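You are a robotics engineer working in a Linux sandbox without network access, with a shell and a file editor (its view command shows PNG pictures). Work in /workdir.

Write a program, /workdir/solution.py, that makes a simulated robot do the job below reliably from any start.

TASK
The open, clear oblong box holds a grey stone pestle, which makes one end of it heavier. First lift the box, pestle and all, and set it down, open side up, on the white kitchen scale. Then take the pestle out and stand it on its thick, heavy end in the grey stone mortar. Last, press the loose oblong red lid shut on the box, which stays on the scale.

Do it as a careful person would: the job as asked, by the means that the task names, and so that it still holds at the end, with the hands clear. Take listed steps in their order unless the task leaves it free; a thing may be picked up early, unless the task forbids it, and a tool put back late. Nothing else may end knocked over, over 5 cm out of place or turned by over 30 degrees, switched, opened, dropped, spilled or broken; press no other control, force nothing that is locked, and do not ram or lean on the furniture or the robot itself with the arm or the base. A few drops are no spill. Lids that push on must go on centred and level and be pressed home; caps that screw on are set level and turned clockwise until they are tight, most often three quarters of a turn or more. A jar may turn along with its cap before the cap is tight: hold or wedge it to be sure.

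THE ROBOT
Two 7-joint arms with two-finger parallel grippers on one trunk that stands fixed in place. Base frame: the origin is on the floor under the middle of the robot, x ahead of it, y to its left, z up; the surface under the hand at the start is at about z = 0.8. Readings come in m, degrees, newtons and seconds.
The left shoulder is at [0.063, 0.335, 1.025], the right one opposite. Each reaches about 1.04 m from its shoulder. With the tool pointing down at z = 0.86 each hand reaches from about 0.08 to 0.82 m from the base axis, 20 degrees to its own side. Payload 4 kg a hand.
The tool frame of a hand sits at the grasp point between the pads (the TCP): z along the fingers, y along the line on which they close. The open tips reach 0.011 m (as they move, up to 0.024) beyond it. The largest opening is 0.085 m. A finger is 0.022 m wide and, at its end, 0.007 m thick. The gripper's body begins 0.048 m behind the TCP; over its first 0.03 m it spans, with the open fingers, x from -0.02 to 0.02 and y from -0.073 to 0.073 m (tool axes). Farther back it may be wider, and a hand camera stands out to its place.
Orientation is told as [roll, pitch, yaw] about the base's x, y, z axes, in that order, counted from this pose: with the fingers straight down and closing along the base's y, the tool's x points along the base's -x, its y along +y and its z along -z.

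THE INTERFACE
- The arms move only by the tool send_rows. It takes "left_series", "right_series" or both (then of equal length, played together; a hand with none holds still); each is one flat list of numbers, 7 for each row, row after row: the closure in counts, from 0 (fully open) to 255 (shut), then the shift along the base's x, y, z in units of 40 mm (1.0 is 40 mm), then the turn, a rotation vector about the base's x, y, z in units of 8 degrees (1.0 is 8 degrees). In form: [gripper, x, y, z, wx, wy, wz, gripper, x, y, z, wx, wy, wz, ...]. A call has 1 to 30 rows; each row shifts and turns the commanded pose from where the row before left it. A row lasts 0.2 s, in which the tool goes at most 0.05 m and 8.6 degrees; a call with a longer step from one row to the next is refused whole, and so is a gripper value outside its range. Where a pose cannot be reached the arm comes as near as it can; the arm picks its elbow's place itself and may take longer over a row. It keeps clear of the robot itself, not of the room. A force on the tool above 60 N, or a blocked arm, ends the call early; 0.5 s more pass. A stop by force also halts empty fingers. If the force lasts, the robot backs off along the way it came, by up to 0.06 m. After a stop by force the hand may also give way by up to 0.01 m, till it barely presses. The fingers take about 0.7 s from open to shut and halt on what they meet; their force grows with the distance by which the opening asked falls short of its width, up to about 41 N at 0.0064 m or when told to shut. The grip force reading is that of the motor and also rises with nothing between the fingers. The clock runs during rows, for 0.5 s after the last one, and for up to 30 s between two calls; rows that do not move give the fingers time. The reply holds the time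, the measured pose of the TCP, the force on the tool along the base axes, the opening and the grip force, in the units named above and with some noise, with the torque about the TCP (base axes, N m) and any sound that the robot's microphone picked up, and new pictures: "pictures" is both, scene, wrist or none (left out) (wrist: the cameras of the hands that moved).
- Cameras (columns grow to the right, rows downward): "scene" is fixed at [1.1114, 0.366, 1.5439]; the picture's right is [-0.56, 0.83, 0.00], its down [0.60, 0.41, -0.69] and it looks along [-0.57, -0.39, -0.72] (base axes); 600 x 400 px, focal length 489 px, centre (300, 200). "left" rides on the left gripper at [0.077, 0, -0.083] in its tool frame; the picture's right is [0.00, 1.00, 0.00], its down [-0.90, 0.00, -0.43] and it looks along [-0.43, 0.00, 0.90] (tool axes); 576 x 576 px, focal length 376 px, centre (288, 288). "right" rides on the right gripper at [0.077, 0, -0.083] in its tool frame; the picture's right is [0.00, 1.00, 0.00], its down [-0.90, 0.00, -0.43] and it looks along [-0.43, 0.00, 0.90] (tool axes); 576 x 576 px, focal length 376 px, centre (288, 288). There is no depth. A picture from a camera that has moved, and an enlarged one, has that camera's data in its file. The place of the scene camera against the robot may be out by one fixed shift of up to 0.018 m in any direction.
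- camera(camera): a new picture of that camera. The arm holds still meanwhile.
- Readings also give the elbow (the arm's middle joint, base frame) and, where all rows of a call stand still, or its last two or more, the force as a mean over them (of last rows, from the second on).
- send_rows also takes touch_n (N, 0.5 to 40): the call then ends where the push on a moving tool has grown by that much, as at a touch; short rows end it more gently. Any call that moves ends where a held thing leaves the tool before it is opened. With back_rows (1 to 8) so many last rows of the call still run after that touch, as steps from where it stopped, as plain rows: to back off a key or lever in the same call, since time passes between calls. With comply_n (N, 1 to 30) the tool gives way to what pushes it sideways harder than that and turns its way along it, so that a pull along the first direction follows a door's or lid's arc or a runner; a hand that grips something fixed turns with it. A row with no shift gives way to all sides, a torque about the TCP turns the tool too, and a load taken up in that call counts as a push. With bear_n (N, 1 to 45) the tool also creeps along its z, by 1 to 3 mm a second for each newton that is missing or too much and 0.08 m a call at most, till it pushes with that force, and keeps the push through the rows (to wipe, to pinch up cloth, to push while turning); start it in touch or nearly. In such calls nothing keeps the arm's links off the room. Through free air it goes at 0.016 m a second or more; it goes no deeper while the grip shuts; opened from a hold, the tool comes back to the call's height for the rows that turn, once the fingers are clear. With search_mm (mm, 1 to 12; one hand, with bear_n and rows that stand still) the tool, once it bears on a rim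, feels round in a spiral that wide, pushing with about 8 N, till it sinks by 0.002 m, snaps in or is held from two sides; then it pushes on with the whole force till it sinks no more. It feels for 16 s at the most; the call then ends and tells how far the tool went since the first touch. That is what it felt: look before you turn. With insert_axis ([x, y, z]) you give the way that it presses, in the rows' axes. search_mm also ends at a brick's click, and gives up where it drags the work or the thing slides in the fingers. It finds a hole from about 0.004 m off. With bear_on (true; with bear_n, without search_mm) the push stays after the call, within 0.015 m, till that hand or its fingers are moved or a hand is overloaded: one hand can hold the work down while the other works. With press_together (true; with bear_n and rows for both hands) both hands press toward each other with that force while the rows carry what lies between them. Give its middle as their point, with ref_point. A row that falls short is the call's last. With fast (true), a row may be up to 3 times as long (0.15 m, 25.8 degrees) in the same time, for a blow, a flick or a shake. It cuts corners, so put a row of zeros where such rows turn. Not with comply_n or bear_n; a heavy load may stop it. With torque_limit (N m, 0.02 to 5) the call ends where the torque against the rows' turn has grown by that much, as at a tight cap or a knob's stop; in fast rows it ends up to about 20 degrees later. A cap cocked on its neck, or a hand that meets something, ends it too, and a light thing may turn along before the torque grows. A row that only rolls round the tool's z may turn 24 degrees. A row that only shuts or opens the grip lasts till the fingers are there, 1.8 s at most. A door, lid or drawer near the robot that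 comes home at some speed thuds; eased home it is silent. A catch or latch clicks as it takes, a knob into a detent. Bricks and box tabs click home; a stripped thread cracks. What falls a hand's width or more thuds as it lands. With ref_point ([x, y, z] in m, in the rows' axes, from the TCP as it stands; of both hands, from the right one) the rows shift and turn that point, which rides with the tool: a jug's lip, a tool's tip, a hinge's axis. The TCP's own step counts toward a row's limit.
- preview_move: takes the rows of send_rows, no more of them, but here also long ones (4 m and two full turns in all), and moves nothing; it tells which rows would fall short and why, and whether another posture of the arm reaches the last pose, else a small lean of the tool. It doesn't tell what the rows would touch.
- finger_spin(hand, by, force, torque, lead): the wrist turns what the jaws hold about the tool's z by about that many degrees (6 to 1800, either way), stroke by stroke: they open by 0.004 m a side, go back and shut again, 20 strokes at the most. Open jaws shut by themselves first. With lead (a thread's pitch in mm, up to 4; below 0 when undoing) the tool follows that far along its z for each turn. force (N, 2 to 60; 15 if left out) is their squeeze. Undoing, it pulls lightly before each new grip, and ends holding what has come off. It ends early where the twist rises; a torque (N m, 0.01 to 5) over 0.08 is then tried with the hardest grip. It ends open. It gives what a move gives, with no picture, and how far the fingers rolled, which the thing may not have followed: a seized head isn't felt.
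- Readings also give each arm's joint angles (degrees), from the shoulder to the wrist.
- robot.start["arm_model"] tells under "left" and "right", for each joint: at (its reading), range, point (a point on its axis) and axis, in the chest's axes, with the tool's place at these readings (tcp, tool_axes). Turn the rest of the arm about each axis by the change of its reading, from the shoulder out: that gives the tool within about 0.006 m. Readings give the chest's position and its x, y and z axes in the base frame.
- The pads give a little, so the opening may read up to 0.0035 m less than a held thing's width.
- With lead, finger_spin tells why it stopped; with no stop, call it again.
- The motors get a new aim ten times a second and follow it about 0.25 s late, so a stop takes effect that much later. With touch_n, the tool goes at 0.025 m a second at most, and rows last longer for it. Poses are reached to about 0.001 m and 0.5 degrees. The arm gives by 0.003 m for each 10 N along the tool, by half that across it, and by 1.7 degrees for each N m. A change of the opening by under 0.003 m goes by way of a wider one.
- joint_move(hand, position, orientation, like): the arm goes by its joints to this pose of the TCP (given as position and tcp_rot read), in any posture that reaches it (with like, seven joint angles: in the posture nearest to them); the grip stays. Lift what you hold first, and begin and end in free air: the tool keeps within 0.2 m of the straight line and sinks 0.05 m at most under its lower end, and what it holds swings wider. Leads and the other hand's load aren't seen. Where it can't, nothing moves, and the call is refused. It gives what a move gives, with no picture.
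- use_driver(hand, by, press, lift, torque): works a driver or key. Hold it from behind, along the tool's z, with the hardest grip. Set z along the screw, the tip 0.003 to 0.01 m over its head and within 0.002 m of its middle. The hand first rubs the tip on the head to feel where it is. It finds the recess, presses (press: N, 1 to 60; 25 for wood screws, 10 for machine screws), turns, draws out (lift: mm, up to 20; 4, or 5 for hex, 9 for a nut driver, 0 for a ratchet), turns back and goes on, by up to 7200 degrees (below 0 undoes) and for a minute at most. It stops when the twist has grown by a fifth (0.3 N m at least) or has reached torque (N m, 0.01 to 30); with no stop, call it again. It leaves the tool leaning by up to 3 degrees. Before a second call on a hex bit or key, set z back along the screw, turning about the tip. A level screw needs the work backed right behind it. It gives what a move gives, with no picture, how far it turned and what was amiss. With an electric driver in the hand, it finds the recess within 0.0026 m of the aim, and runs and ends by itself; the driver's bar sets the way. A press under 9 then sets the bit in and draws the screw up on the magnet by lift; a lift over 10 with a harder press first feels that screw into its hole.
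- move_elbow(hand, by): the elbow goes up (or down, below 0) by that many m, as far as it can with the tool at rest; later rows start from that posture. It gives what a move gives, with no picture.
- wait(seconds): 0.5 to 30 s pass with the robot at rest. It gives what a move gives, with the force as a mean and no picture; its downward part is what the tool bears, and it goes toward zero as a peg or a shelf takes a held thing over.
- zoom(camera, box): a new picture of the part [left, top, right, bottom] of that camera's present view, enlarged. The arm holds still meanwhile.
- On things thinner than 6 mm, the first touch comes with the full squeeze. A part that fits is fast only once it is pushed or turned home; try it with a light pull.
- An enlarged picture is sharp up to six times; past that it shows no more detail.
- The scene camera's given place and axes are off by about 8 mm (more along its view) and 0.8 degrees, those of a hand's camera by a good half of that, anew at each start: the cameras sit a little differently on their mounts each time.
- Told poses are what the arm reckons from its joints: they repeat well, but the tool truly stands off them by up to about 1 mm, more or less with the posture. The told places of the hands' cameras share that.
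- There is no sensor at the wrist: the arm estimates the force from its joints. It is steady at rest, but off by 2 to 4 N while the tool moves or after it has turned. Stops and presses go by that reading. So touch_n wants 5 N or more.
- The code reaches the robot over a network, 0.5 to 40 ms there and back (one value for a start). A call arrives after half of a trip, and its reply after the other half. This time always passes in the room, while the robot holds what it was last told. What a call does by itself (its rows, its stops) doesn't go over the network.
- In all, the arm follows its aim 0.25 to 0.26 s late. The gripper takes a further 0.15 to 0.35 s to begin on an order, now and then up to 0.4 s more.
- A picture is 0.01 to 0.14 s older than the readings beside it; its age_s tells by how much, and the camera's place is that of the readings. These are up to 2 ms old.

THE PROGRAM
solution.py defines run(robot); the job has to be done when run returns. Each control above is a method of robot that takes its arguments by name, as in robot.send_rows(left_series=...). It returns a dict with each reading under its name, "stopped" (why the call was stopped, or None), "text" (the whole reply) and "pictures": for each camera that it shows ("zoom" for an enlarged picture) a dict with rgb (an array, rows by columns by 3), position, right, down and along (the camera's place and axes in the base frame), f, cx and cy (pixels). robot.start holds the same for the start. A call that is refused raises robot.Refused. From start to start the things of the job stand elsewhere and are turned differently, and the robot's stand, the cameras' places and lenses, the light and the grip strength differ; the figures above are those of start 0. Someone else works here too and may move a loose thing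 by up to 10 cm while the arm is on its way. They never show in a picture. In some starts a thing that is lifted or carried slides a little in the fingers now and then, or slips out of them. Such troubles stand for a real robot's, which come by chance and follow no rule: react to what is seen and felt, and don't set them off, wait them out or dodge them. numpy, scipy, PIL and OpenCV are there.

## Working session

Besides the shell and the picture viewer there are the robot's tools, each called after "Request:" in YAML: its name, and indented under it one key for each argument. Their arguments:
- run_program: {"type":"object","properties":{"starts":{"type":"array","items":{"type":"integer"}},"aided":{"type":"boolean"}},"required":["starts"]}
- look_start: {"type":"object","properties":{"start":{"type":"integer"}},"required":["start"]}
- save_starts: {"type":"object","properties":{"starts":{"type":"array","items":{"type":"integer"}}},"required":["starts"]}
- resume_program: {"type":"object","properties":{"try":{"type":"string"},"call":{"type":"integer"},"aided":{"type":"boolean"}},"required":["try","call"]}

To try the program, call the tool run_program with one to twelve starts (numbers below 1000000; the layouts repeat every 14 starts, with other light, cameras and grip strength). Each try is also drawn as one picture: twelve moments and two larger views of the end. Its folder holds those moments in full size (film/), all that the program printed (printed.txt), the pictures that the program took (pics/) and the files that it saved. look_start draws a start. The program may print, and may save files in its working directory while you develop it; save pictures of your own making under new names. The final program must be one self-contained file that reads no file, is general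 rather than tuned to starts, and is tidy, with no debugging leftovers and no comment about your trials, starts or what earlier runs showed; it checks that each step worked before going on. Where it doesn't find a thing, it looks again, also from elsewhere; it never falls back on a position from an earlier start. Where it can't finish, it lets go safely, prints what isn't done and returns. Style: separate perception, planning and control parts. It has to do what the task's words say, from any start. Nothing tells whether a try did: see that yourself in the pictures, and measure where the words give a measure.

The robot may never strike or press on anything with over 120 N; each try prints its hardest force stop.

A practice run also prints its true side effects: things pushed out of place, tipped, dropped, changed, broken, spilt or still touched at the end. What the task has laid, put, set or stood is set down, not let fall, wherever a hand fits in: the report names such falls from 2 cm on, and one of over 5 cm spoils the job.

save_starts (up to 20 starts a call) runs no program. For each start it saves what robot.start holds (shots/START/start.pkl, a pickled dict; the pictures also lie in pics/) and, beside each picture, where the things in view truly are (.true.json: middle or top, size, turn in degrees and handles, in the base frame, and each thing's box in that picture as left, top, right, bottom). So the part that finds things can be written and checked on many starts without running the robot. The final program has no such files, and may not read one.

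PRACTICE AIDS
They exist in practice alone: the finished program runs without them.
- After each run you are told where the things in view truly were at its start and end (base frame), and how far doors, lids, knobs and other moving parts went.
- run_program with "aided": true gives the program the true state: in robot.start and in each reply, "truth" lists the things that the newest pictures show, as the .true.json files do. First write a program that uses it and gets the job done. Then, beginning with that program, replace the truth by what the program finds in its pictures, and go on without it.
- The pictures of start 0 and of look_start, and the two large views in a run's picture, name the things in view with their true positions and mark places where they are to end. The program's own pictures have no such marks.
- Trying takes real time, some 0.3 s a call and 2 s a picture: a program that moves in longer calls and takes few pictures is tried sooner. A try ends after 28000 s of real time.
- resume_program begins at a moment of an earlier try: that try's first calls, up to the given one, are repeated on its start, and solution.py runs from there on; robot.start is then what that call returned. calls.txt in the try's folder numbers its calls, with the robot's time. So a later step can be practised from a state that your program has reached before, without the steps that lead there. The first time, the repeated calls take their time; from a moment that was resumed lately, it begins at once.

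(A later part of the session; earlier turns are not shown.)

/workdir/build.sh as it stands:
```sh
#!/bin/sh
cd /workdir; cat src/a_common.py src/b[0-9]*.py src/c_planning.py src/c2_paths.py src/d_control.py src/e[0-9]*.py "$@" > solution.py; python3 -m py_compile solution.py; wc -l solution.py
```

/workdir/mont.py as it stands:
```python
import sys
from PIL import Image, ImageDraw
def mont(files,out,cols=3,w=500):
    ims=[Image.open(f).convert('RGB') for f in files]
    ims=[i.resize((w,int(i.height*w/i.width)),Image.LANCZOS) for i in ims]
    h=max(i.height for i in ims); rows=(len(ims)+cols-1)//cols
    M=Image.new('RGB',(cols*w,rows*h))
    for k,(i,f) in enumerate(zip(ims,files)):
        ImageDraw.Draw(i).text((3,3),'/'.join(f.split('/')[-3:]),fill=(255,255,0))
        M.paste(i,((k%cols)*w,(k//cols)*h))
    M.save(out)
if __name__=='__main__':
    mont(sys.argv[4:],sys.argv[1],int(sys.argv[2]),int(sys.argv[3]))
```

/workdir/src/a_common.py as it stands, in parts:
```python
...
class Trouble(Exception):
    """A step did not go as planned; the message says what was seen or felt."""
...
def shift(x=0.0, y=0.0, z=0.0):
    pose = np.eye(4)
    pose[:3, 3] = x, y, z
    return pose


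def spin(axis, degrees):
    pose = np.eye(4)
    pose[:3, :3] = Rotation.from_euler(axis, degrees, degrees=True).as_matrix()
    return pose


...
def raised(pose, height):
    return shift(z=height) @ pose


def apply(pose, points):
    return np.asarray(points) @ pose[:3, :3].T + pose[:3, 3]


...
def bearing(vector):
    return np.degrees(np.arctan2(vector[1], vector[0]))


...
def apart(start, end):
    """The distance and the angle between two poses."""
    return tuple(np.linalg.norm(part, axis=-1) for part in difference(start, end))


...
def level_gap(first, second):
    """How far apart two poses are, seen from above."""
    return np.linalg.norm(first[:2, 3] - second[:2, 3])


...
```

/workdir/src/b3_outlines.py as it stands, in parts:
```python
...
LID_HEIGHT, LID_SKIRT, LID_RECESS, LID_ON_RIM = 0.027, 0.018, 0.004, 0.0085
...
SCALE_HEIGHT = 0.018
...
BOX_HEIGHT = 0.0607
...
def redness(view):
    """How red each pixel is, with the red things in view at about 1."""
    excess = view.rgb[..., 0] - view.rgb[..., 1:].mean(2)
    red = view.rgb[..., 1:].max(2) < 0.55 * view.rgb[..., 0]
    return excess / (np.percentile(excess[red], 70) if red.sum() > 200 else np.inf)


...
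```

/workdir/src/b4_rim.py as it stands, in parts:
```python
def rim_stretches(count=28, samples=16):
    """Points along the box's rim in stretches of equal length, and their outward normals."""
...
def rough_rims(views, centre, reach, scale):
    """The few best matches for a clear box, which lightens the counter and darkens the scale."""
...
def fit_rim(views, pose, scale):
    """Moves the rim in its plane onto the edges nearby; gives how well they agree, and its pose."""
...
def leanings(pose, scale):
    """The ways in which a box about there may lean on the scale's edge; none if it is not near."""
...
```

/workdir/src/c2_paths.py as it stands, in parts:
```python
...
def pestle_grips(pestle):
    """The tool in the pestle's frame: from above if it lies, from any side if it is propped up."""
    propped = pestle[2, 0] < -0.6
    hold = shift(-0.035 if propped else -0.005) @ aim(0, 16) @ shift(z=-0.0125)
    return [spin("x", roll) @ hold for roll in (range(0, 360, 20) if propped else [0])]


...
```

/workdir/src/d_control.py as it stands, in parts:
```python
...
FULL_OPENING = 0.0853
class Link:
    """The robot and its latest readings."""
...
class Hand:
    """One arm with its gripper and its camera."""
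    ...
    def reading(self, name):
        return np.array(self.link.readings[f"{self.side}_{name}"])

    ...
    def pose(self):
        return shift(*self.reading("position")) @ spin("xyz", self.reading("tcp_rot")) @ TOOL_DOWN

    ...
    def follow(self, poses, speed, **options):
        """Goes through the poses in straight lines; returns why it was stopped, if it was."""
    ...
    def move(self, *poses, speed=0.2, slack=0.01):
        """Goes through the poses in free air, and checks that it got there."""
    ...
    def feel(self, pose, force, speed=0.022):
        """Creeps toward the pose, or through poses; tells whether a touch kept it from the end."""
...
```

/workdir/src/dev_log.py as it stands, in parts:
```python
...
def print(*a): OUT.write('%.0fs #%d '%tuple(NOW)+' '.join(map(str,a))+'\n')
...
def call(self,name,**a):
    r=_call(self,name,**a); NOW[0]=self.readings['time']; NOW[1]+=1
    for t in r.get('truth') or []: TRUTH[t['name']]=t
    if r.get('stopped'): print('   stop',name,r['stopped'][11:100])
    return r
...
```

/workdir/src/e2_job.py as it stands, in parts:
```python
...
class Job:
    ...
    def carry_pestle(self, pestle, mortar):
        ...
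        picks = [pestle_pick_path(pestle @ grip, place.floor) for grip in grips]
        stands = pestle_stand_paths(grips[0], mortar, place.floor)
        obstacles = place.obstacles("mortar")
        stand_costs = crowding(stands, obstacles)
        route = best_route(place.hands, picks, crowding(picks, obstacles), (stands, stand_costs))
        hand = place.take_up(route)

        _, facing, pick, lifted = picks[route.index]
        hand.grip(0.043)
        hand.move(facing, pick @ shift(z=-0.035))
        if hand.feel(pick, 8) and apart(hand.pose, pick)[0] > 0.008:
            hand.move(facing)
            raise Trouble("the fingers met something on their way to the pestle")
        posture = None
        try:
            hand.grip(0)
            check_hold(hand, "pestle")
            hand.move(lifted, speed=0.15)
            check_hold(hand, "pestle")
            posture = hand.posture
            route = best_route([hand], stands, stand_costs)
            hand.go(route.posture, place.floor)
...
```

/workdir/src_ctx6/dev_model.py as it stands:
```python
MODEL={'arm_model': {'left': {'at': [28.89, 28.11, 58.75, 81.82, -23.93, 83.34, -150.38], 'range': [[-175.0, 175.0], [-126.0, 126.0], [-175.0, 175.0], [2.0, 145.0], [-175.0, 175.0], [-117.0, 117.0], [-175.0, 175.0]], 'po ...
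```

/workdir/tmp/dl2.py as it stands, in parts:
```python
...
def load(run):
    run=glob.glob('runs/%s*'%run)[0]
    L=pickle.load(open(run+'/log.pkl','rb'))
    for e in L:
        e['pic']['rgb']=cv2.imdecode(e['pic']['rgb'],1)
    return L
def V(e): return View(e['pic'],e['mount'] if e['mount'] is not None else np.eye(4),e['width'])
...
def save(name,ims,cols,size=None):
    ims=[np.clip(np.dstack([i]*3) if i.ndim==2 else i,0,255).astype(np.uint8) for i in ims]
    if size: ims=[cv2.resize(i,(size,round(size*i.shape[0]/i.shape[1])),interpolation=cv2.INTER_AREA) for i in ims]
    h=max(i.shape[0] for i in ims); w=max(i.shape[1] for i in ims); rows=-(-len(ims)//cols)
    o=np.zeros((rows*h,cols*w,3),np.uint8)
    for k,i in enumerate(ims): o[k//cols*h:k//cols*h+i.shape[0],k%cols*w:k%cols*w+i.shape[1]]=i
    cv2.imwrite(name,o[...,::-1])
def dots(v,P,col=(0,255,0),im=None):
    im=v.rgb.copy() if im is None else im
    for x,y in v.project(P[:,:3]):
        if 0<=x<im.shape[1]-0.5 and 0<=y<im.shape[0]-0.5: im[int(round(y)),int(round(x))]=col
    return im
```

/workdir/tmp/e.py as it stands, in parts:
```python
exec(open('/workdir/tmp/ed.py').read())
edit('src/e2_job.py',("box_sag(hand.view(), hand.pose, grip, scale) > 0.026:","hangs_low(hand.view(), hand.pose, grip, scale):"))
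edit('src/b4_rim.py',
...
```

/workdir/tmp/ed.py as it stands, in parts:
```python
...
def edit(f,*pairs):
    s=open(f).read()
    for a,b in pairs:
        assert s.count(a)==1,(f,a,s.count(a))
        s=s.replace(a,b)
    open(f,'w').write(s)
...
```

View /workdir/runs/072_start340/film.png

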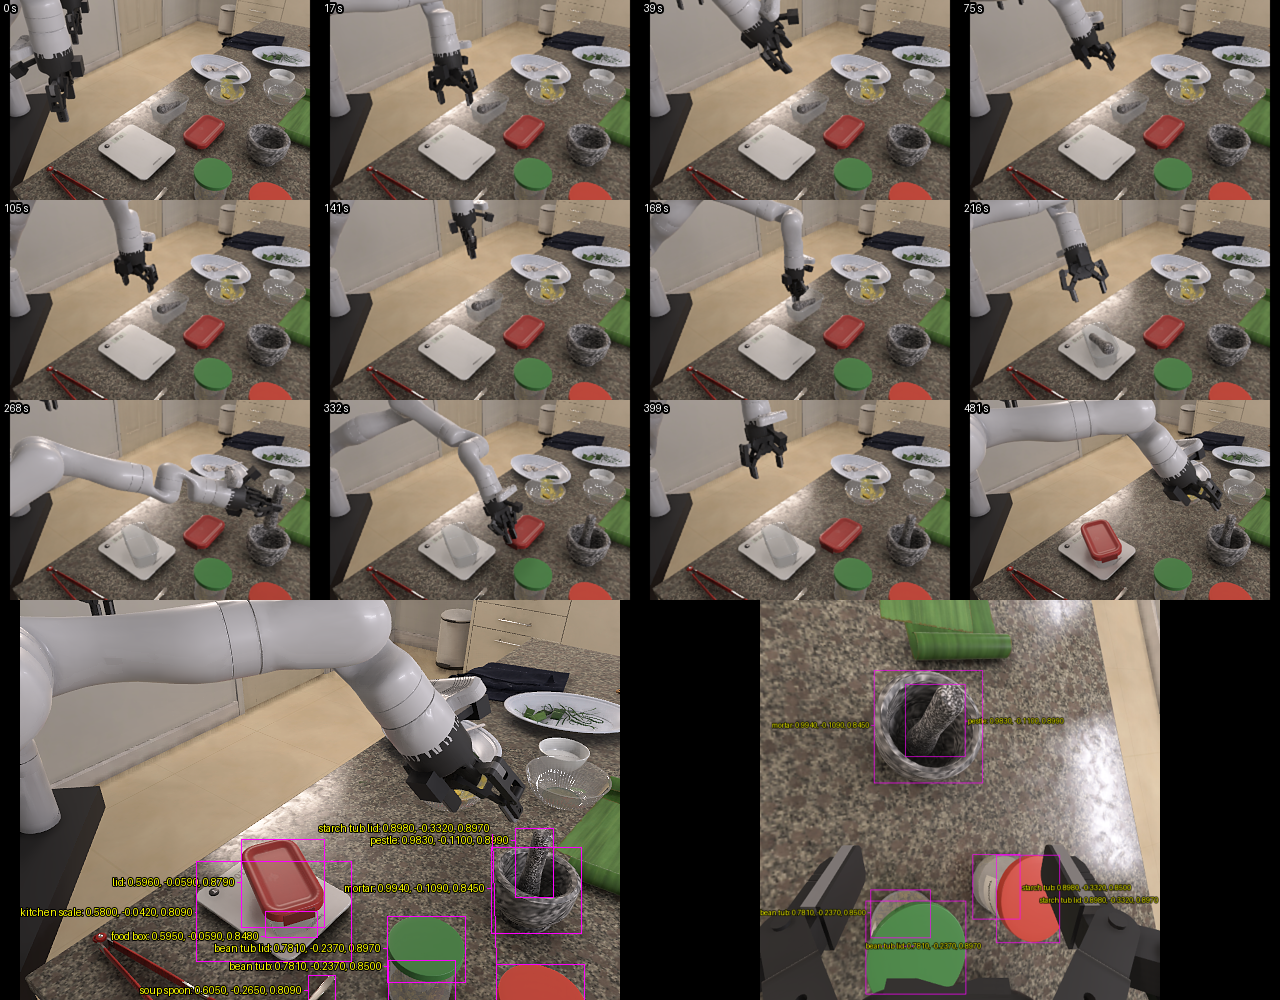

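```bash
cd /workdir; cp src/dev_t.py src/dev_peek.py; cat > src/dev_t.py <<'EOF'


def run(robot):
    np.set_printoptions(linewidth=200, precision=4, suppress=True)
    robot.start.update(MODEL)
    link = Link(robot); hand = Hand(link, "right")
    hand.closure = round(255 * (1 - 0.043 / FULL_OPENING))
    def show(tag):
        r = link.call("camera", camera="right")
        t = {t["name"]: t for t in r.get("truth") or []}
        print(tag, hand.pose[:3, 3], "w", hand.width, "F", hand.reading("wrist_force"), [(n, t[n]["centre"], t[n]["yaw"], t[n].get("tilt")) for n in ("food box", "pestle") if n in t])
    print(hand.pose, hand.posture)
    show("start")
    start = hand.pose
    link.call("zoom", camera="scene", box=[200, 130, 380, 280])
    for d in (0.004, 0.008, 0.012, 0.018, 0.026, 0.035):
        print(hand.follow([start @ shift(z=d)], 0.02))
        show(d)
    link.call("zoom", camera="scene", box=[200, 130, 380, 280])
EOF
./build.sh src/dev_model.py src/dev_t.py; sed -n 75,200p runs/071_start214*/out.txt | cut -c1-200 | grep -v route | tail -22
```

```text
1676 solution.py
317s #194 pestle_into_mortar: the fingers met something on their way to the pestle
328s #203 see mortar [ 0.9968 -0.1082  0.8899] yaw 0.0 tilt 0.0  err [ 2.8  0.8 -0.1] 0.0 true tilt 0  (0.1s)
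334s #209 see pestle [ 0.5977 -0.0424  0.8592] yaw 118.2 tilt 19.9  err [ 2.7 -0.4 -1.8] 0.2 true tilt 18  (1.1s)
344s #213    stop send_rows row 4 (right hand): the force on the tool changed by as much as was asked; the commanded 
344s #213   feel 8 True [  9.1 -16.3  27.1] F [-1.8  0.7 -0.3]
344s #214 pestle_into_mortar: the fingers met something on their way to the pestle
355s #223 see mortar [ 0.9966 -0.1082  0.8899] yaw 0.0 tilt 0.0  err [ 2.6  0.8 -0.1] 0.0 true tilt 0  (0.1s)
362s #229 see pestle [ 0.5978 -0.0405  0.8593] yaw 118.9 tilt 19.9  err [ 2.8  0.5 -1.7] -0.1 true tilt 18  (1.2s)
372s #233    stop send_rows row 4 (right hand): the force on the tool changed by as much as was asked; the commanded 
372s #233   feel 8 True [  9.2 -15.9  26.8] F [-3.1 -2.5 -0.4]
372s #234 pestle_into_mortar: the fingers met something on their way to the pestle
374s #235 Not done: standing the pestle in the mortar; pressing the lid shut on the box; seeing that the pestle still stands
```

Request:
resume_program:
  try: "071_start214"
  call: 112
  aided: true

```text
start 214: the program ran to its end; ended at 205 s after 15 calls; force stops 0; side effects: food box is still touched; picture: runs/073_start214/film.png
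truly, at the start (base frame, m): food box middle [0.717, 0.154, 0.83], turned -139.0 degrees; kitchen scale pan top [0.593, -0.055, 0.818], turned -135.0 degrees; pestle middle [0.717, 0.153, 0.843], turned -130.0 degrees; mortar top [0.994, -0.109, 0.824], turned 133.0 degrees; tongs middle [0.417, -0.184, 0.815], turned -43.0 degrees; kitchen scale tare button middle [0.48, -0.021, 0.819], slid to -0.0 (shut 0.0, open 0.002); kitchen scale middle [0.58, -0.042, 0.809], turned -135.0 degrees; soup spoon middle [0.605, -0.265, 0.809], turned -131.0 degrees; bean tub lid middle [0.781, -0.237, 0.897], turned -135.0 degrees; bean tub middle [0.781, -0.237, 0.85], turned -135.0 degrees; steel mixing bowl middle [0.693, -0.41, 0.845], turned -135.0 degrees
truly, at the end (base frame, m): food box middle [0.597, -0.047, 0.849], turned 108.0 degrees; kitchen scale pan top [0.593, -0.055, 0.818], turned -135.0 degrees; pestle middle [0.596, -0.046, 0.862], turned 117.0 degrees; mortar top [0.994, -0.109, 0.824], turned 133.0 degrees; kitchen scale middle [0.58, -0.042, 0.809], turned -135.0 degrees; kitchen scale tare button middle [0.48, -0.02, 0.819], slid to -0.0 (shut 0.0, open 0.002); bean tub lid middle [0.781, -0.237, 0.897], turned -135.0 degrees; soup spoon middle [0.605, -0.265, 0.809], turned -131.0 degrees; tongs middle [0.417, -0.184, 0.815], turned -43.0 degrees; bean tub middle [0.781, -0.237, 0.85], turned -135.0 degrees; lid middle [0.827, 0.021, 0.818], turned -135.0 degrees; steel mixing bowl middle [0.693, -0.41, 0.845], turned -135.0 degrees; mortar middle [0.994, -0.109, 0.845], turned 133.0 degrees; starch tub lid middle [0.898, -0.332, 0.897], turned -135.0 degrees; starch tub middle [0.898, -0.332, 0.85], turned -135.0 degrees; leaf shred middle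 [0.8, 0.31, 0.801]
truly, parts that move: kitchen scale tare button slides from 0 (shut) to 2 (open) mm: -0 at the start, -0 to -0 on the way, -0 at the end; top island drawer unit drawer slides from 0 (shut) to 475 (open) mm: 0 at the start, 0 to 0 on the way, 0 at the end; second island drawer unit drawer slides from 0 (shut) to 475 (open) mm: 0 at the start, 0 to 0 on the way, 0 at the end
[[ 0.3496 -0.9023 -0.2524  0.6104]
 [-0.7296 -0.4312  0.5308 -0.0836]
 [-0.5878 -0.0014 -0.809   0.8963]
 [ 0.      0.      0.      1.    ]] [  0.1  56.2 -17.7  57.5 -20.6  77.9 -69.6]
start [ 0.6104 -0.0836  0.8963] w 0.0431 F [-1.7 -6.8  0. ] [('food box', [0.596, -0.055, 0.848], 106.0, 0), ('pestle', [0.595, -0.054, 0.861], 115.0, 18)]
None
0.004 [ 0.6105 -0.081   0.8948] w 0.0437 F [-0.9 -5.2  4. ] [('food box', [0.596, -0.054, 0.848], 106.0, 0), ('pestle', [0.595, -0.053, 0.861], 116.0, 18)]
None
0.008 [ 0.6105 -0.0808  0.8945] w 0.0431 F [-1.8 -8.6  8. ] [('food box', [0.596, -0.054, 0.848], 106.0, 0), ('pestle', [0.595, -0.053, 0.861], 116.0, 18)]
None
0.012 [ 0.6106 -0.0797  0.8942] w 0.0437 F [ -1.  -10.6  11.3] [('food box', [0.596, -0.053, 0.848], 107.0, 0), ('pestle', [0.595, -0.053, 0.861], 116.0, 18)]
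None
0.018 [ 0.611  -0.0772  0.8936] w 0.044 F [ -0.7 -11.8  16.4] [('food box', [0.596, -0.052, 0.848], 107.0, 0), ('pestle', [0.595, -0.051, 0.861], 116.0, 18)]
None
0.026 [ 0.611  -0.0735  0.893 ] w 0.0451 F [  0.9 -13.2  23.6] [('food box', [0.596, -0.049, 0.848], 108.0, 0), ('pestle', [0.595, -0.048, 0.861], 117.0, 18)]
None
0.035 [ 0.6129 -0.0709  0.8922] w 0.0459 F [  1.1 -16.2  31.7] [('food box', [0.597, -0.047, 0.849], 108.0, 2), ('pestle', [0.596, -0.046, 0.862], 117.0, 19)]
```

```bash
cd /workdir; ls runs/073_start214/pics; python3 mont.py tmp/m.png 2 640 $(ls runs/073_start214/pics/*.png | sed -n '1p;2p;8p;9p')
```

```text
135_right.json
135_right.png
136_zoom.json
136_zoom.png
138_right.json
138_right.png
140_right.json
140_right.png
142_right.json
142_right.png
144_right.json
144_right.png
146_right.json
146_right.png
148_right.json
148_right.png
149_zoom.json
149_zoom.png
```

View /workdir/tmp/m.png

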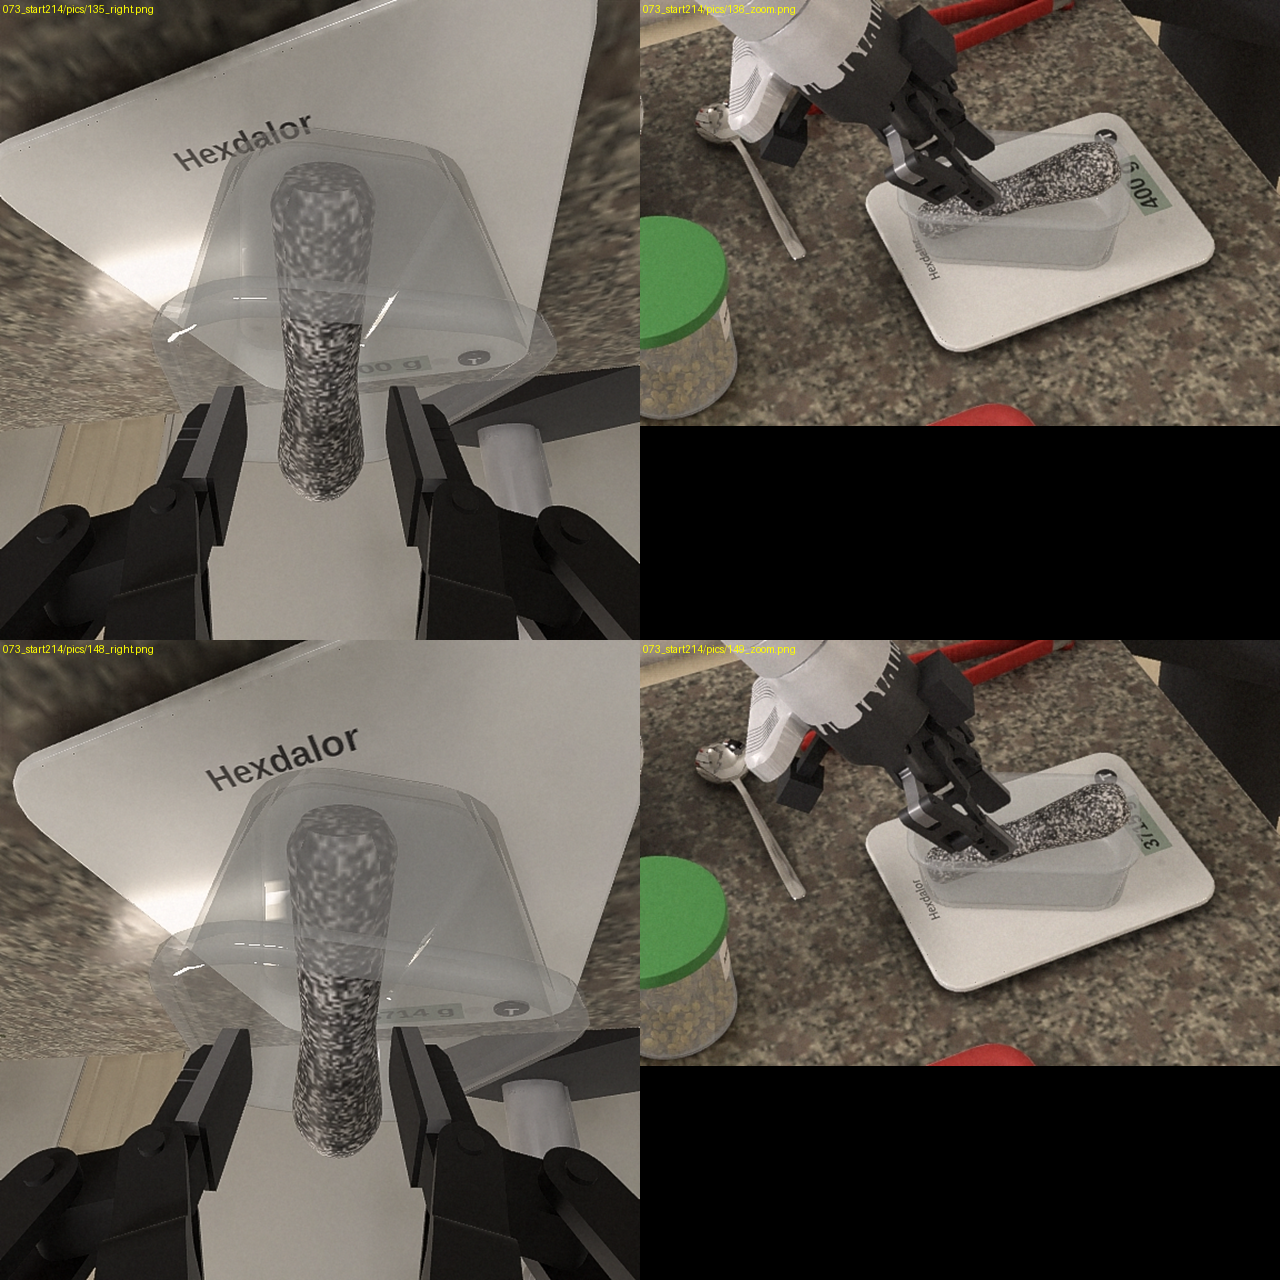

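```bash
cd /workdir; cat > src/dev_t.py <<'EOF'


def run(robot):
    np.set_printoptions(linewidth=200, precision=4, suppress=True)
    robot.start.update(MODEL)
    link = Link(robot); hand = Hand(link, "right")
    hand.closure = round(255 * (1 - 0.043 / FULL_OPENING))
    def truth():
        r = link.call("camera", camera="right")
        t = {t["name"]: t for t in r.get("truth") or []}
        b, p = t["food box"], t["pestle"]
        return shift(*b["centre"]) @ spin("z", b["yaw"]), shift(*p["centre"]) @ spin("z", p["yaw"]) @ spin("y", -20) 
    hand.move(hand.pose @ shift(z=-0.02))
    box, pestle = truth()
    for opening, side in [(0.036, 0), (0.039, -0.003), (0.039, 0.0), (0.043, -0.003), (0.036, -0.005), (0.033, 0), (0.039, -0.007), (0.036, 0.003), (0.039, 0.003), (0.043, 0)]:
        pestle = raised(pestle, -0.0015)
        grip = pestle_grips(pestle)[0]
        pick = pestle @ grip
        inbox = np.linalg.inv(box) @ pick @ shift(z=-0.02)
        pick = shift(*(box[:3, 1] * np.sign(inbox[1, 3]) * side)) @ pick
        hand.grip(opening)
        hand.move(pick @ shift(z=-0.045))
        r = hand.feel(pick, 8)
        short = apart(hand.pose, pick)[0]; F = hand.reading("wrist_force"); w = hand.width
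        hand.move(pick @ shift(z=-0.055))
        b2, p2 = truth()
        print(opening, side, "off %.1f" % (inbox[1, 3] * 1e3), r, "short %.1f" % (short * 1e3), F, w, "box moved", (b2[:3, 3] - box[:3, 3]) * 1e3, "%.0f" % (bearing(b2[:3, 0]) - bearing(box[:3, 0])), "pestle", (p2[:3, 3] - pestle[:3, 3])[:2] * 1e3)
        box, pestle = b2, p2
EOF
./build.sh src/dev_model.py src/dev_t.py
```

```text
1685 solution.py
```

Request:
resume_program:
  try: "071_start214"
  call: 112
  aided: true

```text
start 214: the program ran to its end; ended at 256 s after 52 calls; force stops 0; side effects: none; picture: runs/074_start214/film.png
truly, at the start (base frame, m): food box middle [0.717, 0.154, 0.83], turned -139.0 degrees; kitchen scale pan top [0.593, -0.055, 0.818], turned -135.0 degrees; pestle middle [0.717, 0.153, 0.843], turned -130.0 degrees; mortar top [0.994, -0.109, 0.824], turned 133.0 degrees; tongs middle [0.417, -0.184, 0.815], turned -43.0 degrees; kitchen scale tare button middle [0.48, -0.021, 0.819], slid to -0.0 (shut 0.0, open 0.002); kitchen scale middle [0.58, -0.042, 0.809], turned -135.0 degrees; soup spoon middle [0.605, -0.265, 0.809], turned -131.0 degrees; bean tub lid middle [0.781, -0.237, 0.897], turned -135.0 degrees; bean tub middle [0.781, -0.237, 0.85], turned -135.0 degrees; steel mixing bowl middle [0.693, -0.41, 0.845], turned -135.0 degrees
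truly, at the end (base frame, m): food box middle [0.595, -0.054, 0.848], turned 107.0 degrees; pestle middle [0.593, -0.054, 0.861], turned 117.0 degrees; mortar top [0.994, -0.109, 0.824], turned 133.0 degrees; kitchen scale middle [0.58, -0.042, 0.809], turned -135.0 degrees; kitchen scale tare button middle [0.48, -0.021, 0.819], slid to -0.0 (shut 0.0, open 0.002); bean tub lid middle [0.781, -0.237, 0.897], turned -135.0 degrees; soup spoon middle [0.605, -0.265, 0.809], turned -131.0 degrees; bean tub middle [0.781, -0.237, 0.85], turned -135.0 degrees; tongs middle [0.417, -0.184, 0.815], turned -43.0 degrees; lid middle [0.827, 0.021, 0.818], turned -135.0 degrees; steel mixing bowl middle [0.693, -0.41, 0.845], turned -135.0 degrees; starch tub lid middle [0.898, -0.332, 0.897], turned -135.0 degrees; starch tub middle [0.898, -0.332, 0.85], turned -135.0 degrees; mortar middle [0.994, -0.109, 0.845], turned 133.0 degrees
truly, parts that move: kitchen scale tare button slides from 0 (shut) to 2 (open) mm: -0 at the start, -0 to -0 on the way, -0 at the end
0.036 0 off -3.0 False short 1.1 [-0.9  0.   1.7] 0.0361 box moved [0. 0. 0.] 0 pestle [0. 0.]
0.039 -0.003 off -3.4 False short 1.2 [-2.8 -0.7  1.2] 0.0389 box moved [0. 0. 0.] 0 pestle [0. 0.]
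0.039 0.0 off -3.4 False short 1.2 [-2.2 -0.4  3.1] 0.0392 box moved [1. 1. 0.] 1 pestle [0. 0.]
0.043 -0.003 off -1.8 False short 2.6 [-0.1  1.2  3.6] 0.0431 box moved [-3. -1.  0.] -2 pestle [-2.  0.]
0.036 -0.005 off -3.4 False short 2.6 [ 1.3 -0.1  2.4] 0.0364 box moved [0. 0. 0.] 0 pestle [-1.  0.]
0.033 0 off -2.5 False short 2.5 [-1.6 -1.5  1.9] 0.0333 box moved [0. 0. 0.] 0 pestle [0. 0.]
0.039 -0.007 off -2.5 False short 2.8 [-1.6 -1.9  2.3] 0.0392 box moved [-4. -1.  0.] -1 pestle [-3. -1.]
0.036 0.003 off -3.0 False short 2.9 [-1.  -0.8  5.6] 0.0361 box moved [2. 1. 0.] 1 pestle [1. 0.]
0.039 0.003 off -1.8 False short 2.5 [-1.1 -2.   2.9] 0.0392 box moved [2. 0. 0.] 2 pestle [2. 1.]
0.043 0 off -2.1 False short 2.7 [-1.  -0.4  4.1] 0.0431 box moved [1. 1. 0.] 0 pestle [1. 0.]
```

```bash
cd /workdir; cat tmp/ed.py; python3 - <<'EOF'
exec(open('tmp/ed.py').read())
edit('src/e2_job.py', ('''        hand.grip(0.043)
        hand.move(facing, pick @ shift(z=-0.035))
        if hand.feel(pick, 8) and apart(hand.pose, pick)[0] > 0.008:
            hand.move(facing)
            raise Trouble("the fingers met something on their way to the pestle")
''','''        for opening in (0.038, 0.032):       # narrower, if a finger comes down on the box's rim
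            hand.grip(opening)
            hand.move(facing, pick @ shift(z=-0.045))
            if not hand.feel(pick, 8) or apart(hand.pose, pick)[0] < 0.008:
                break
            hand.move(facing)
        else:
            raise Trouble("the fingers met something on their way to the pestle")
'''))
EOF
cat src/b3_outlines.py
cat > tmp/p1.py <<'EOF'
exec(open('tmp/dl2.py').read())
ims=[]
for run in ('071_start207','071_start204','071_start216'):
    L=[e for e in load(run) if e.get('tag')=='peek']
    print(run,len(L),L[0]['side'],L[0]['away'],L[0]['grip'][:3].round(3))
    for e in (L[0],L[4],L[8]):
        v=V(e); box=raised(e['seat'],-LID_ON_RIM)
        ims.append(dots(v,apply(box,rim_stretches()[0].reshape(-1,3))))
save('tmp/m.png',ims,3,430)
EOF
python3 tmp/p1.py
```

```text
import os; os.chdir('/workdir')
def edit(f,*pairs):
    s=open(f).read()
    for a,b in pairs:
        assert s.count(a)==1,(f,a,s.count(a))
        s=s.replace(a,b)
    open(f,'w').write(s)
def cut(f,a,b,new):
    s=open(f).read(); i=s.index(a); j=s.index(b,i) if b else len(s); open(f,'w').write(s[:i]+new+s[j:])


def oblong(length, width, corner, height=0.0):
    """Points round a level rectangle with rounded corners, counterclockwise."""
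    angles = np.radians(np.add.outer([0, 90, 180, 270], np.linspace(0, 90, 8))).ravel()
    signs = np.repeat([[1, 1], [-1, 1], [-1, -1], [1, -1]], 8, axis=0)
    flat = signs * (np.array([length, width]) / 2 - corner)
    return np.c_[flat + corner * np.c_[np.cos(angles), np.sin(angles)], np.full(32, height)]


# Each thing's frame lies in the middle of its top, with x along its length.
LID = np.vstack([oblong(0.164, 0.0915, 0.0265), oblong(0.17, 0.0975, 0.0295, -0.0033),
                 oblong(0.17, 0.0975, 0.0295, -0.018), oblong(0.1712, 0.048, 0.001, -0.008)])
LID_HEIGHT, LID_SKIRT, LID_RECESS, LID_ON_RIM = 0.027, 0.018, 0.004, 0.0085
SCALE = np.vstack([oblong(0.218, 0.168, 0.016), oblong(0.218, 0.168, 0.016, -0.005)])
SCALE_HEIGHT = 0.018
RIM = oblong(0.162, 0.09, 0.025)
BOX_HEIGHT = 0.0607
FOOT = oblong(0.142, 0.074, 0.02, -BOX_HEIGHT)
LEVEL, UPRIGHT, FREE = [0, 1, 5], [0, 1, 2, 5], [0, 1, 2, 3, 4, 5]    # how a fit may move


def outlines(view, field, level):
    """The outline of each patch where the field exceeds the level, as far as it can be seen."""
    zoom = 3
    mask = cv2.resize(field.astype(np.float32), None, fx=zoom, fy=zoom) > level
    mask = cv2.morphologyEx(mask.astype(np.uint8), cv2.MORPH_OPEN, np.ones((7, 7)))
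    visible = ndimage.binary_erosion(view.clear, iterations=2)
    for contour in cv2.findContours(mask, cv2.RETR_EXTERNAL, cv2.CHAIN_APPROX_NONE)[0]:
        contour = contour[visible[contour[..., 1] // zoom, contour[..., 0] // zoom]]
        if len(contour) > 50 * zoom:
            yield (contour[::len(contour) // 300 + 1] + 0.5) / zoom - 0.5


def fit_outlines(sightings, solid, pose, freedom):
    """Moves a convex solid till its silhouette lies on the outline in each (view, outline).

    Gives its pose, the share of the outlines that fit, and the share of the silhouette they cover.
    """
    def moved(values):
        return pose @ twist(np.bincount(freedom, values, 6))

    def gaps(values, view, outline):
        pixels = view.project(apply(moved(values), solid))
        hull = pixels[cv2.convexHull(np.float32(pixels), returnPoints=False)[:, 0]]
        edges = np.roll(hull, -1, axis=0) - hull
        lengths = np.linalg.norm(edges, axis=1) + 1e-9
        normals = edges[:, ::-1] * [1, -1] / lengths[:, None]
        step = np.median(np.linalg.norm(np.diff(outline, axis=0), axis=1))
        misses = (outline @ normals.T - (hull * normals).sum(1)).max(1)
        return misses, np.mean(misses < 2), step * (abs(misses) < 2).sum() / lengths.sum()

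    values = np.zeros(len(freedom))
    for softness in (4, 0.5):
        values = least_squares(lambda v: np.hstack([gaps(v, *one)[0] for one in sightings]), values,
                               loss="cauchy", f_scale=softness, x_scale="jac", max_nfev=25).x
    return moved(values), *np.mean([gaps(values, *one)[1:] for one in sightings], axis=0)


def best_patch(view, field, levels, solid, height, freedom):
    """The pose of the solid and the outline of the patch that fits it best, or None."""
    size = np.ptp(solid[:, :2], axis=0)
    best, quality = None, 0.7
    for level in levels:
        for outline in outlines(view, field, level):
            flat = view.at_height(outline, height)[:, :2]
            centre, sides, angle = cv2.minAreaRect(np.float32(flat))
            ratio = np.sort(sides)[::-1] / size
            if ratio.min() > 0.65 and ratio.max() < 1.7:
                pose = shift(*centre, height) @ spin("z", angle + 90 * (sides[0] < sides[1]))
                pose, fitting, covered = fit_outlines([(view, outline)], solid, pose, freedom)
                if min(fitting ** 2, covered) > quality and abs(pose[2, 3] - height) < 0.08:
                    best, quality = (pose, outline), min(fitting ** 2, covered)
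        if quality > 0.9:
            break
    return best


def redness(view):
    """How red each pixel is, with the red things in view at about 1."""
    excess = view.rgb[..., 0] - view.rgb[..., 1:].mean(2)
    red = view.rgb[..., 1:].max(2) < 0.55 * view.rgb[..., 0]
    return excess / (np.percentile(excess[red], 70) if red.sum() > 200 else np.inf)


def find_lid(views, height):
    """The lid's pose, with its top at about that height and at any tilt, or None."""
    patches = [(view, best_patch(view, redness(view), (0.45, 0.33, 0.6), LID, height, FREE))
               for view in views]
    sightings = [(view, patch[1]) for view, patch in patches if patch]
    fits = [fit_outlines(sightings, LID, patch[0], FREE) for _, patch in patches if patch]
    return max(fits, key=lambda fit: fit[2])[0] if fits else None


def follow_lid(view, guess):
    """The lid's pose close to the guess, from as much of it as shows, or None."""
    for freedom in (LEVEL, UPRIGHT):
        fits = [fit_outlines([(view, outline)], LID, guess, freedom)
                for outline in outlines(view, redness(view), 0.45)]
        fits = [(covered, pose) for pose, fitting, covered in fits
                if fitting > 0.8 and covered > 0.08 and apart(pose, guess)[0] < 0.02]
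        if fits:
            return max(fits, key=lambda fit: fit[0])[1]
    return None


def find_scale(views, counter):
    """The scale's pose, with x pointing away from its display, or None."""
    for view in views:
        white = view.rgb.min(2)
        levels = np.percentile(white[view.clear], 98) * np.array([0.7, 0.8, 0.6, 0.5])
        patch = best_patch(view, white, levels, SCALE, counter + SCALE_HEIGHT, UPRIGHT)
        if patch:
            pose = raised(patch[0], counter + SCALE_HEIGHT - patch[0][2, 3])
            strip = level_grid([0.085, 0, 0], 0.065, 0.001)[53:78]
            ends = [view.sample(white, apply(patch[0], strip * [way, way, 1])) for way in (1, -1)]
            marks = [np.mean(end < 0.85 * np.percentile(end, 90)) for end in ends]
            return pose @ spin("z", 180 * (marks[0] > marks[1]))
    return None
071_start207 12 left 1.0 [[-0.    -1.     0.     0.079]
 [-1.     0.     0.     0.   ]
 [ 0.     0.    -1.     0.02 ]]
071_start204 12 left -1.0 [[ 0.     1.     0.     0.079]
 [ 0.985 -0.     0.174 -0.004]
 [ 0.174  0.    -0.985  0.021]]
071_start216 12 left -1.0 [[ 0.     1.     0.     0.079]
 [ 0.94  -0.     0.342 -0.008]
 [ 0.342  0.    -0.94   0.022]]
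```

View /workdir/tmp/m.png

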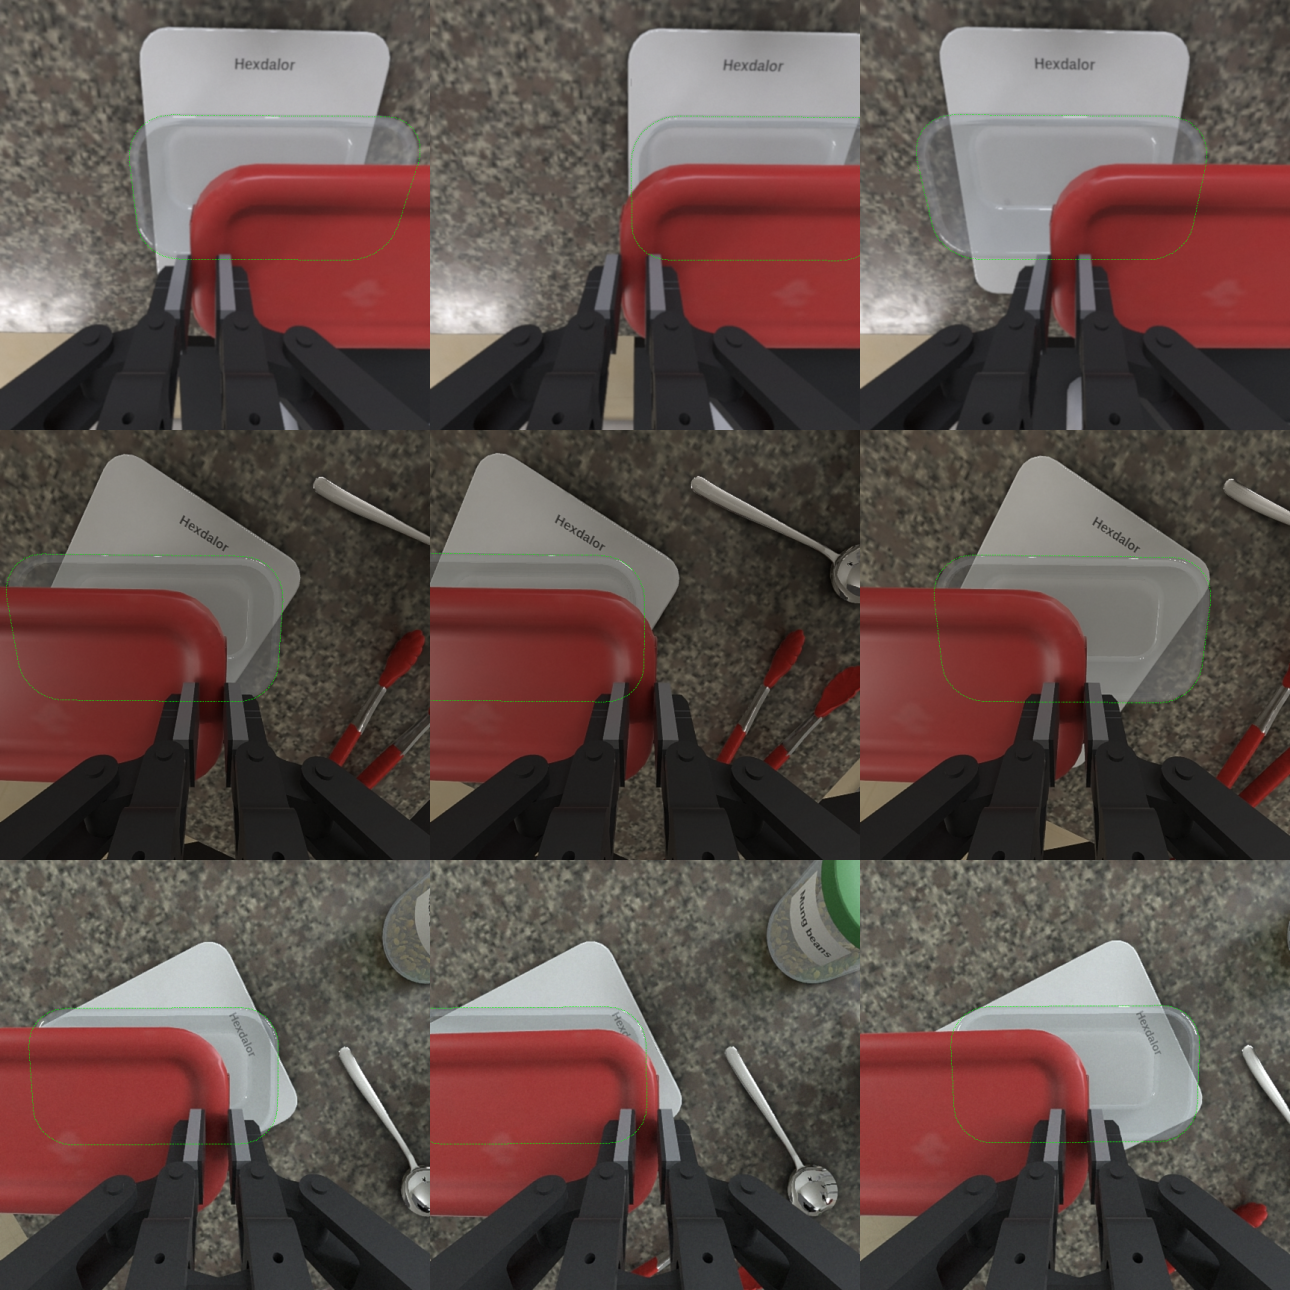

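```bash
cd /workdir; cat > tmp/p2.py <<'EOF'
exec(open('tmp/dl2.py').read())
def fb(views, hint, reach, scale):
    rim = scale[2, 3] + BOX_HEIGHT
    guesses = rough_rims(views, np.r_[hint[:2, 3], rim - SCALE_HEIGHT], reach, scale)
    guesses += [hint] + leanings(guesses[0], scale)
    if level_gap(hint, scale) < reach + 0.08:
        guesses += rough_rims(views, np.r_[scale[:2, 3], rim], 0.08, scale)
    fits = [fit_rim(views, guess, scale) for guess in guesses]
    return max(fits, key=lambda fit: fit[0])
for run in ('071_start207','071_start204','071_start216'):
    L=[e for e in load(run) if e.get('tag')=='peek']
    for k in (0,10,8,7,9,5,4):
        e=L[k]
        v=V(e); box=raised(e['seat'],-LID_ON_RIM)
        v.clear &= ~ndimage.binary_dilation(redness(v)>0.3,iterations=4)
        a0,p0=fit_rim([v],box,e['scale'])
        off=[fit_rim([v],box@shift(x,y),e['scale'])[0] for x,y in ((0.03,0),(-0.03,0),(0,0.02),(0,-0.02),(0.02,0.03))]
        t=time.time(); a,p=fb([v],box@shift(0.03,0),0.02,e['scale'])
        print(run[-3:],e['along'],e['across'],'near %.2f'%a0,((np.linalg.inv(box)@p0)[:2,3]*1e3).round(1),'off',np.round(off,2),'global %.2f'%a,((np.linalg.inv(box)@p)[:3,3]*1e3).round(1),'%.1fs'%(time.time()-t))
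EOF
python3 tmp/p2.py
```

```text
207 -0.04 0.02 near 0.42 [ 0.2 -0.6] off [0.33 0.26 0.11 0.2  0.06] global 0.42 [ 0.1 -0.6  0. ] 1.9s
207 -0.06 0.02 near 0.41 [-0.4 -0.8] off [0.3  0.33 0.09 0.15 0.08] global 0.44 [  7.6   1.  -18. ] 2.1s
207 -0.08 0.02 near 0.46 [-0.7 -0.9] off [0.25 0.32 0.1  0.15 0.13] global 0.43 [-0.5 -0.8  0. ] 2.3s
207 -0.08 0.06 near 0.36 [0.2 0.3] off [0.3  0.09 0.17 0.14 0.16] global 0.39 [0.1 0.  0. ] 2.2s
207 -0.08 -0.02 near 0.14 [-4.8 -6.9] off [0.13 0.08 0.06 0.1  0.08] global 0.44 [ 66.6 -54.8   0. ] 2.3s
207 0 0.06 near 0.01 [-8.4  7.1] off [0.12 0.04 0.05 0.03 0.11] global 0.32 [ 34.5  -2.9 -18. ] 2.2s
207 0 0.02 near 0.31 [-0.2 -0.8] off [0.3  0.2  0.01 0.06 0.08] global 0.41 [ 69.6 -49.1   0. ] 2.3s
204 -0.04 0.02 near 0.38 [-0.   0.4] off [0.27 0.26 0.18 0.04 0.12] global 0.39 [-3.1 60.3  0. ] 2.6s
204 -0.06 0.02 near 0.37 [-0.2  0.4] off [0.31 0.23 0.17 0.06 0.09] global 0.38 [-0.3  0.4  0. ] 2.5s
204 -0.08 0.02 near 0.39 [-0.6  0.2] off [0.32 0.25 0.11 0.09 0.04] global 0.39 [-0.5  0.2  0. ] 3.6s
204 -0.08 0.06 near 0.45 [-0.6  0.1] off [0.3  0.25 0.21 0.19 0.14] global 0.46 [-0.5  0.2  0. ] 2.2s
204 -0.08 -0.02 near 0.17 [-1.9  1.4] off [0.19 0.12 0.06 0.04 0.11] global 0.20 [36.  64.2  0. ] 2.4s
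204 0 0.06 near 0.38 [0.6 0.2] off [0.3  0.16 0.1  0.09 0.08] global 0.38 [0.6 0.1 0. ] 2.6s
204 0 0.02 near 0.26 [0.2 0.6] off [0.27 0.17 0.06 0.05 0.09] global 0.45 [48.5 60.4  0. ] 2.4s
216 -0.04 0.02 near 0.33 [0.  0.2] off [0.32 0.18 0.1  0.03 0.19] global 0.38 [ 0.1 -0.1  0. ] 3.1s
216 -0.06 0.02 near 0.40 [-0.2  0.4] off [0.28 0.23 0.14 0.13 0.13] global 0.44 [-67.9  88.7   0. ] 2.1s
216 -0.08 0.02 near 0.39 [-0.2  0.4] off [0.29 0.32 0.17 0.1  0.1 ] global 0.41 [  5.8   3.  -18. ] 2.4s
216 -0.08 0.06 near 0.48 [ 0.2 -0.2] off [0.32 0.3  0.27 0.24 0.2 ] global 0.48 [ 0.1 -0.2  0. ] 2.2s
216 -0.08 -0.02 near 0.13 [ 4.4 -4.5] off [0.11 0.07 0.11 0.04 0.11] global 0.23 [66.9 43.1  0. ] 2.2s
216 0 0.06 near 0.31 [ 0.8 -0. ] off [0.31 0.19 0.13 0.25 0.12] global 0.39 [ 39.4  13.7 -18. ] 2.0s
216 0 0.02 near 0.33 [0.4 0.2] off [0.3  0.15 0.09 0.18 0.17] global 0.36 [-11.8  51.4   0. ] 2.3s
```

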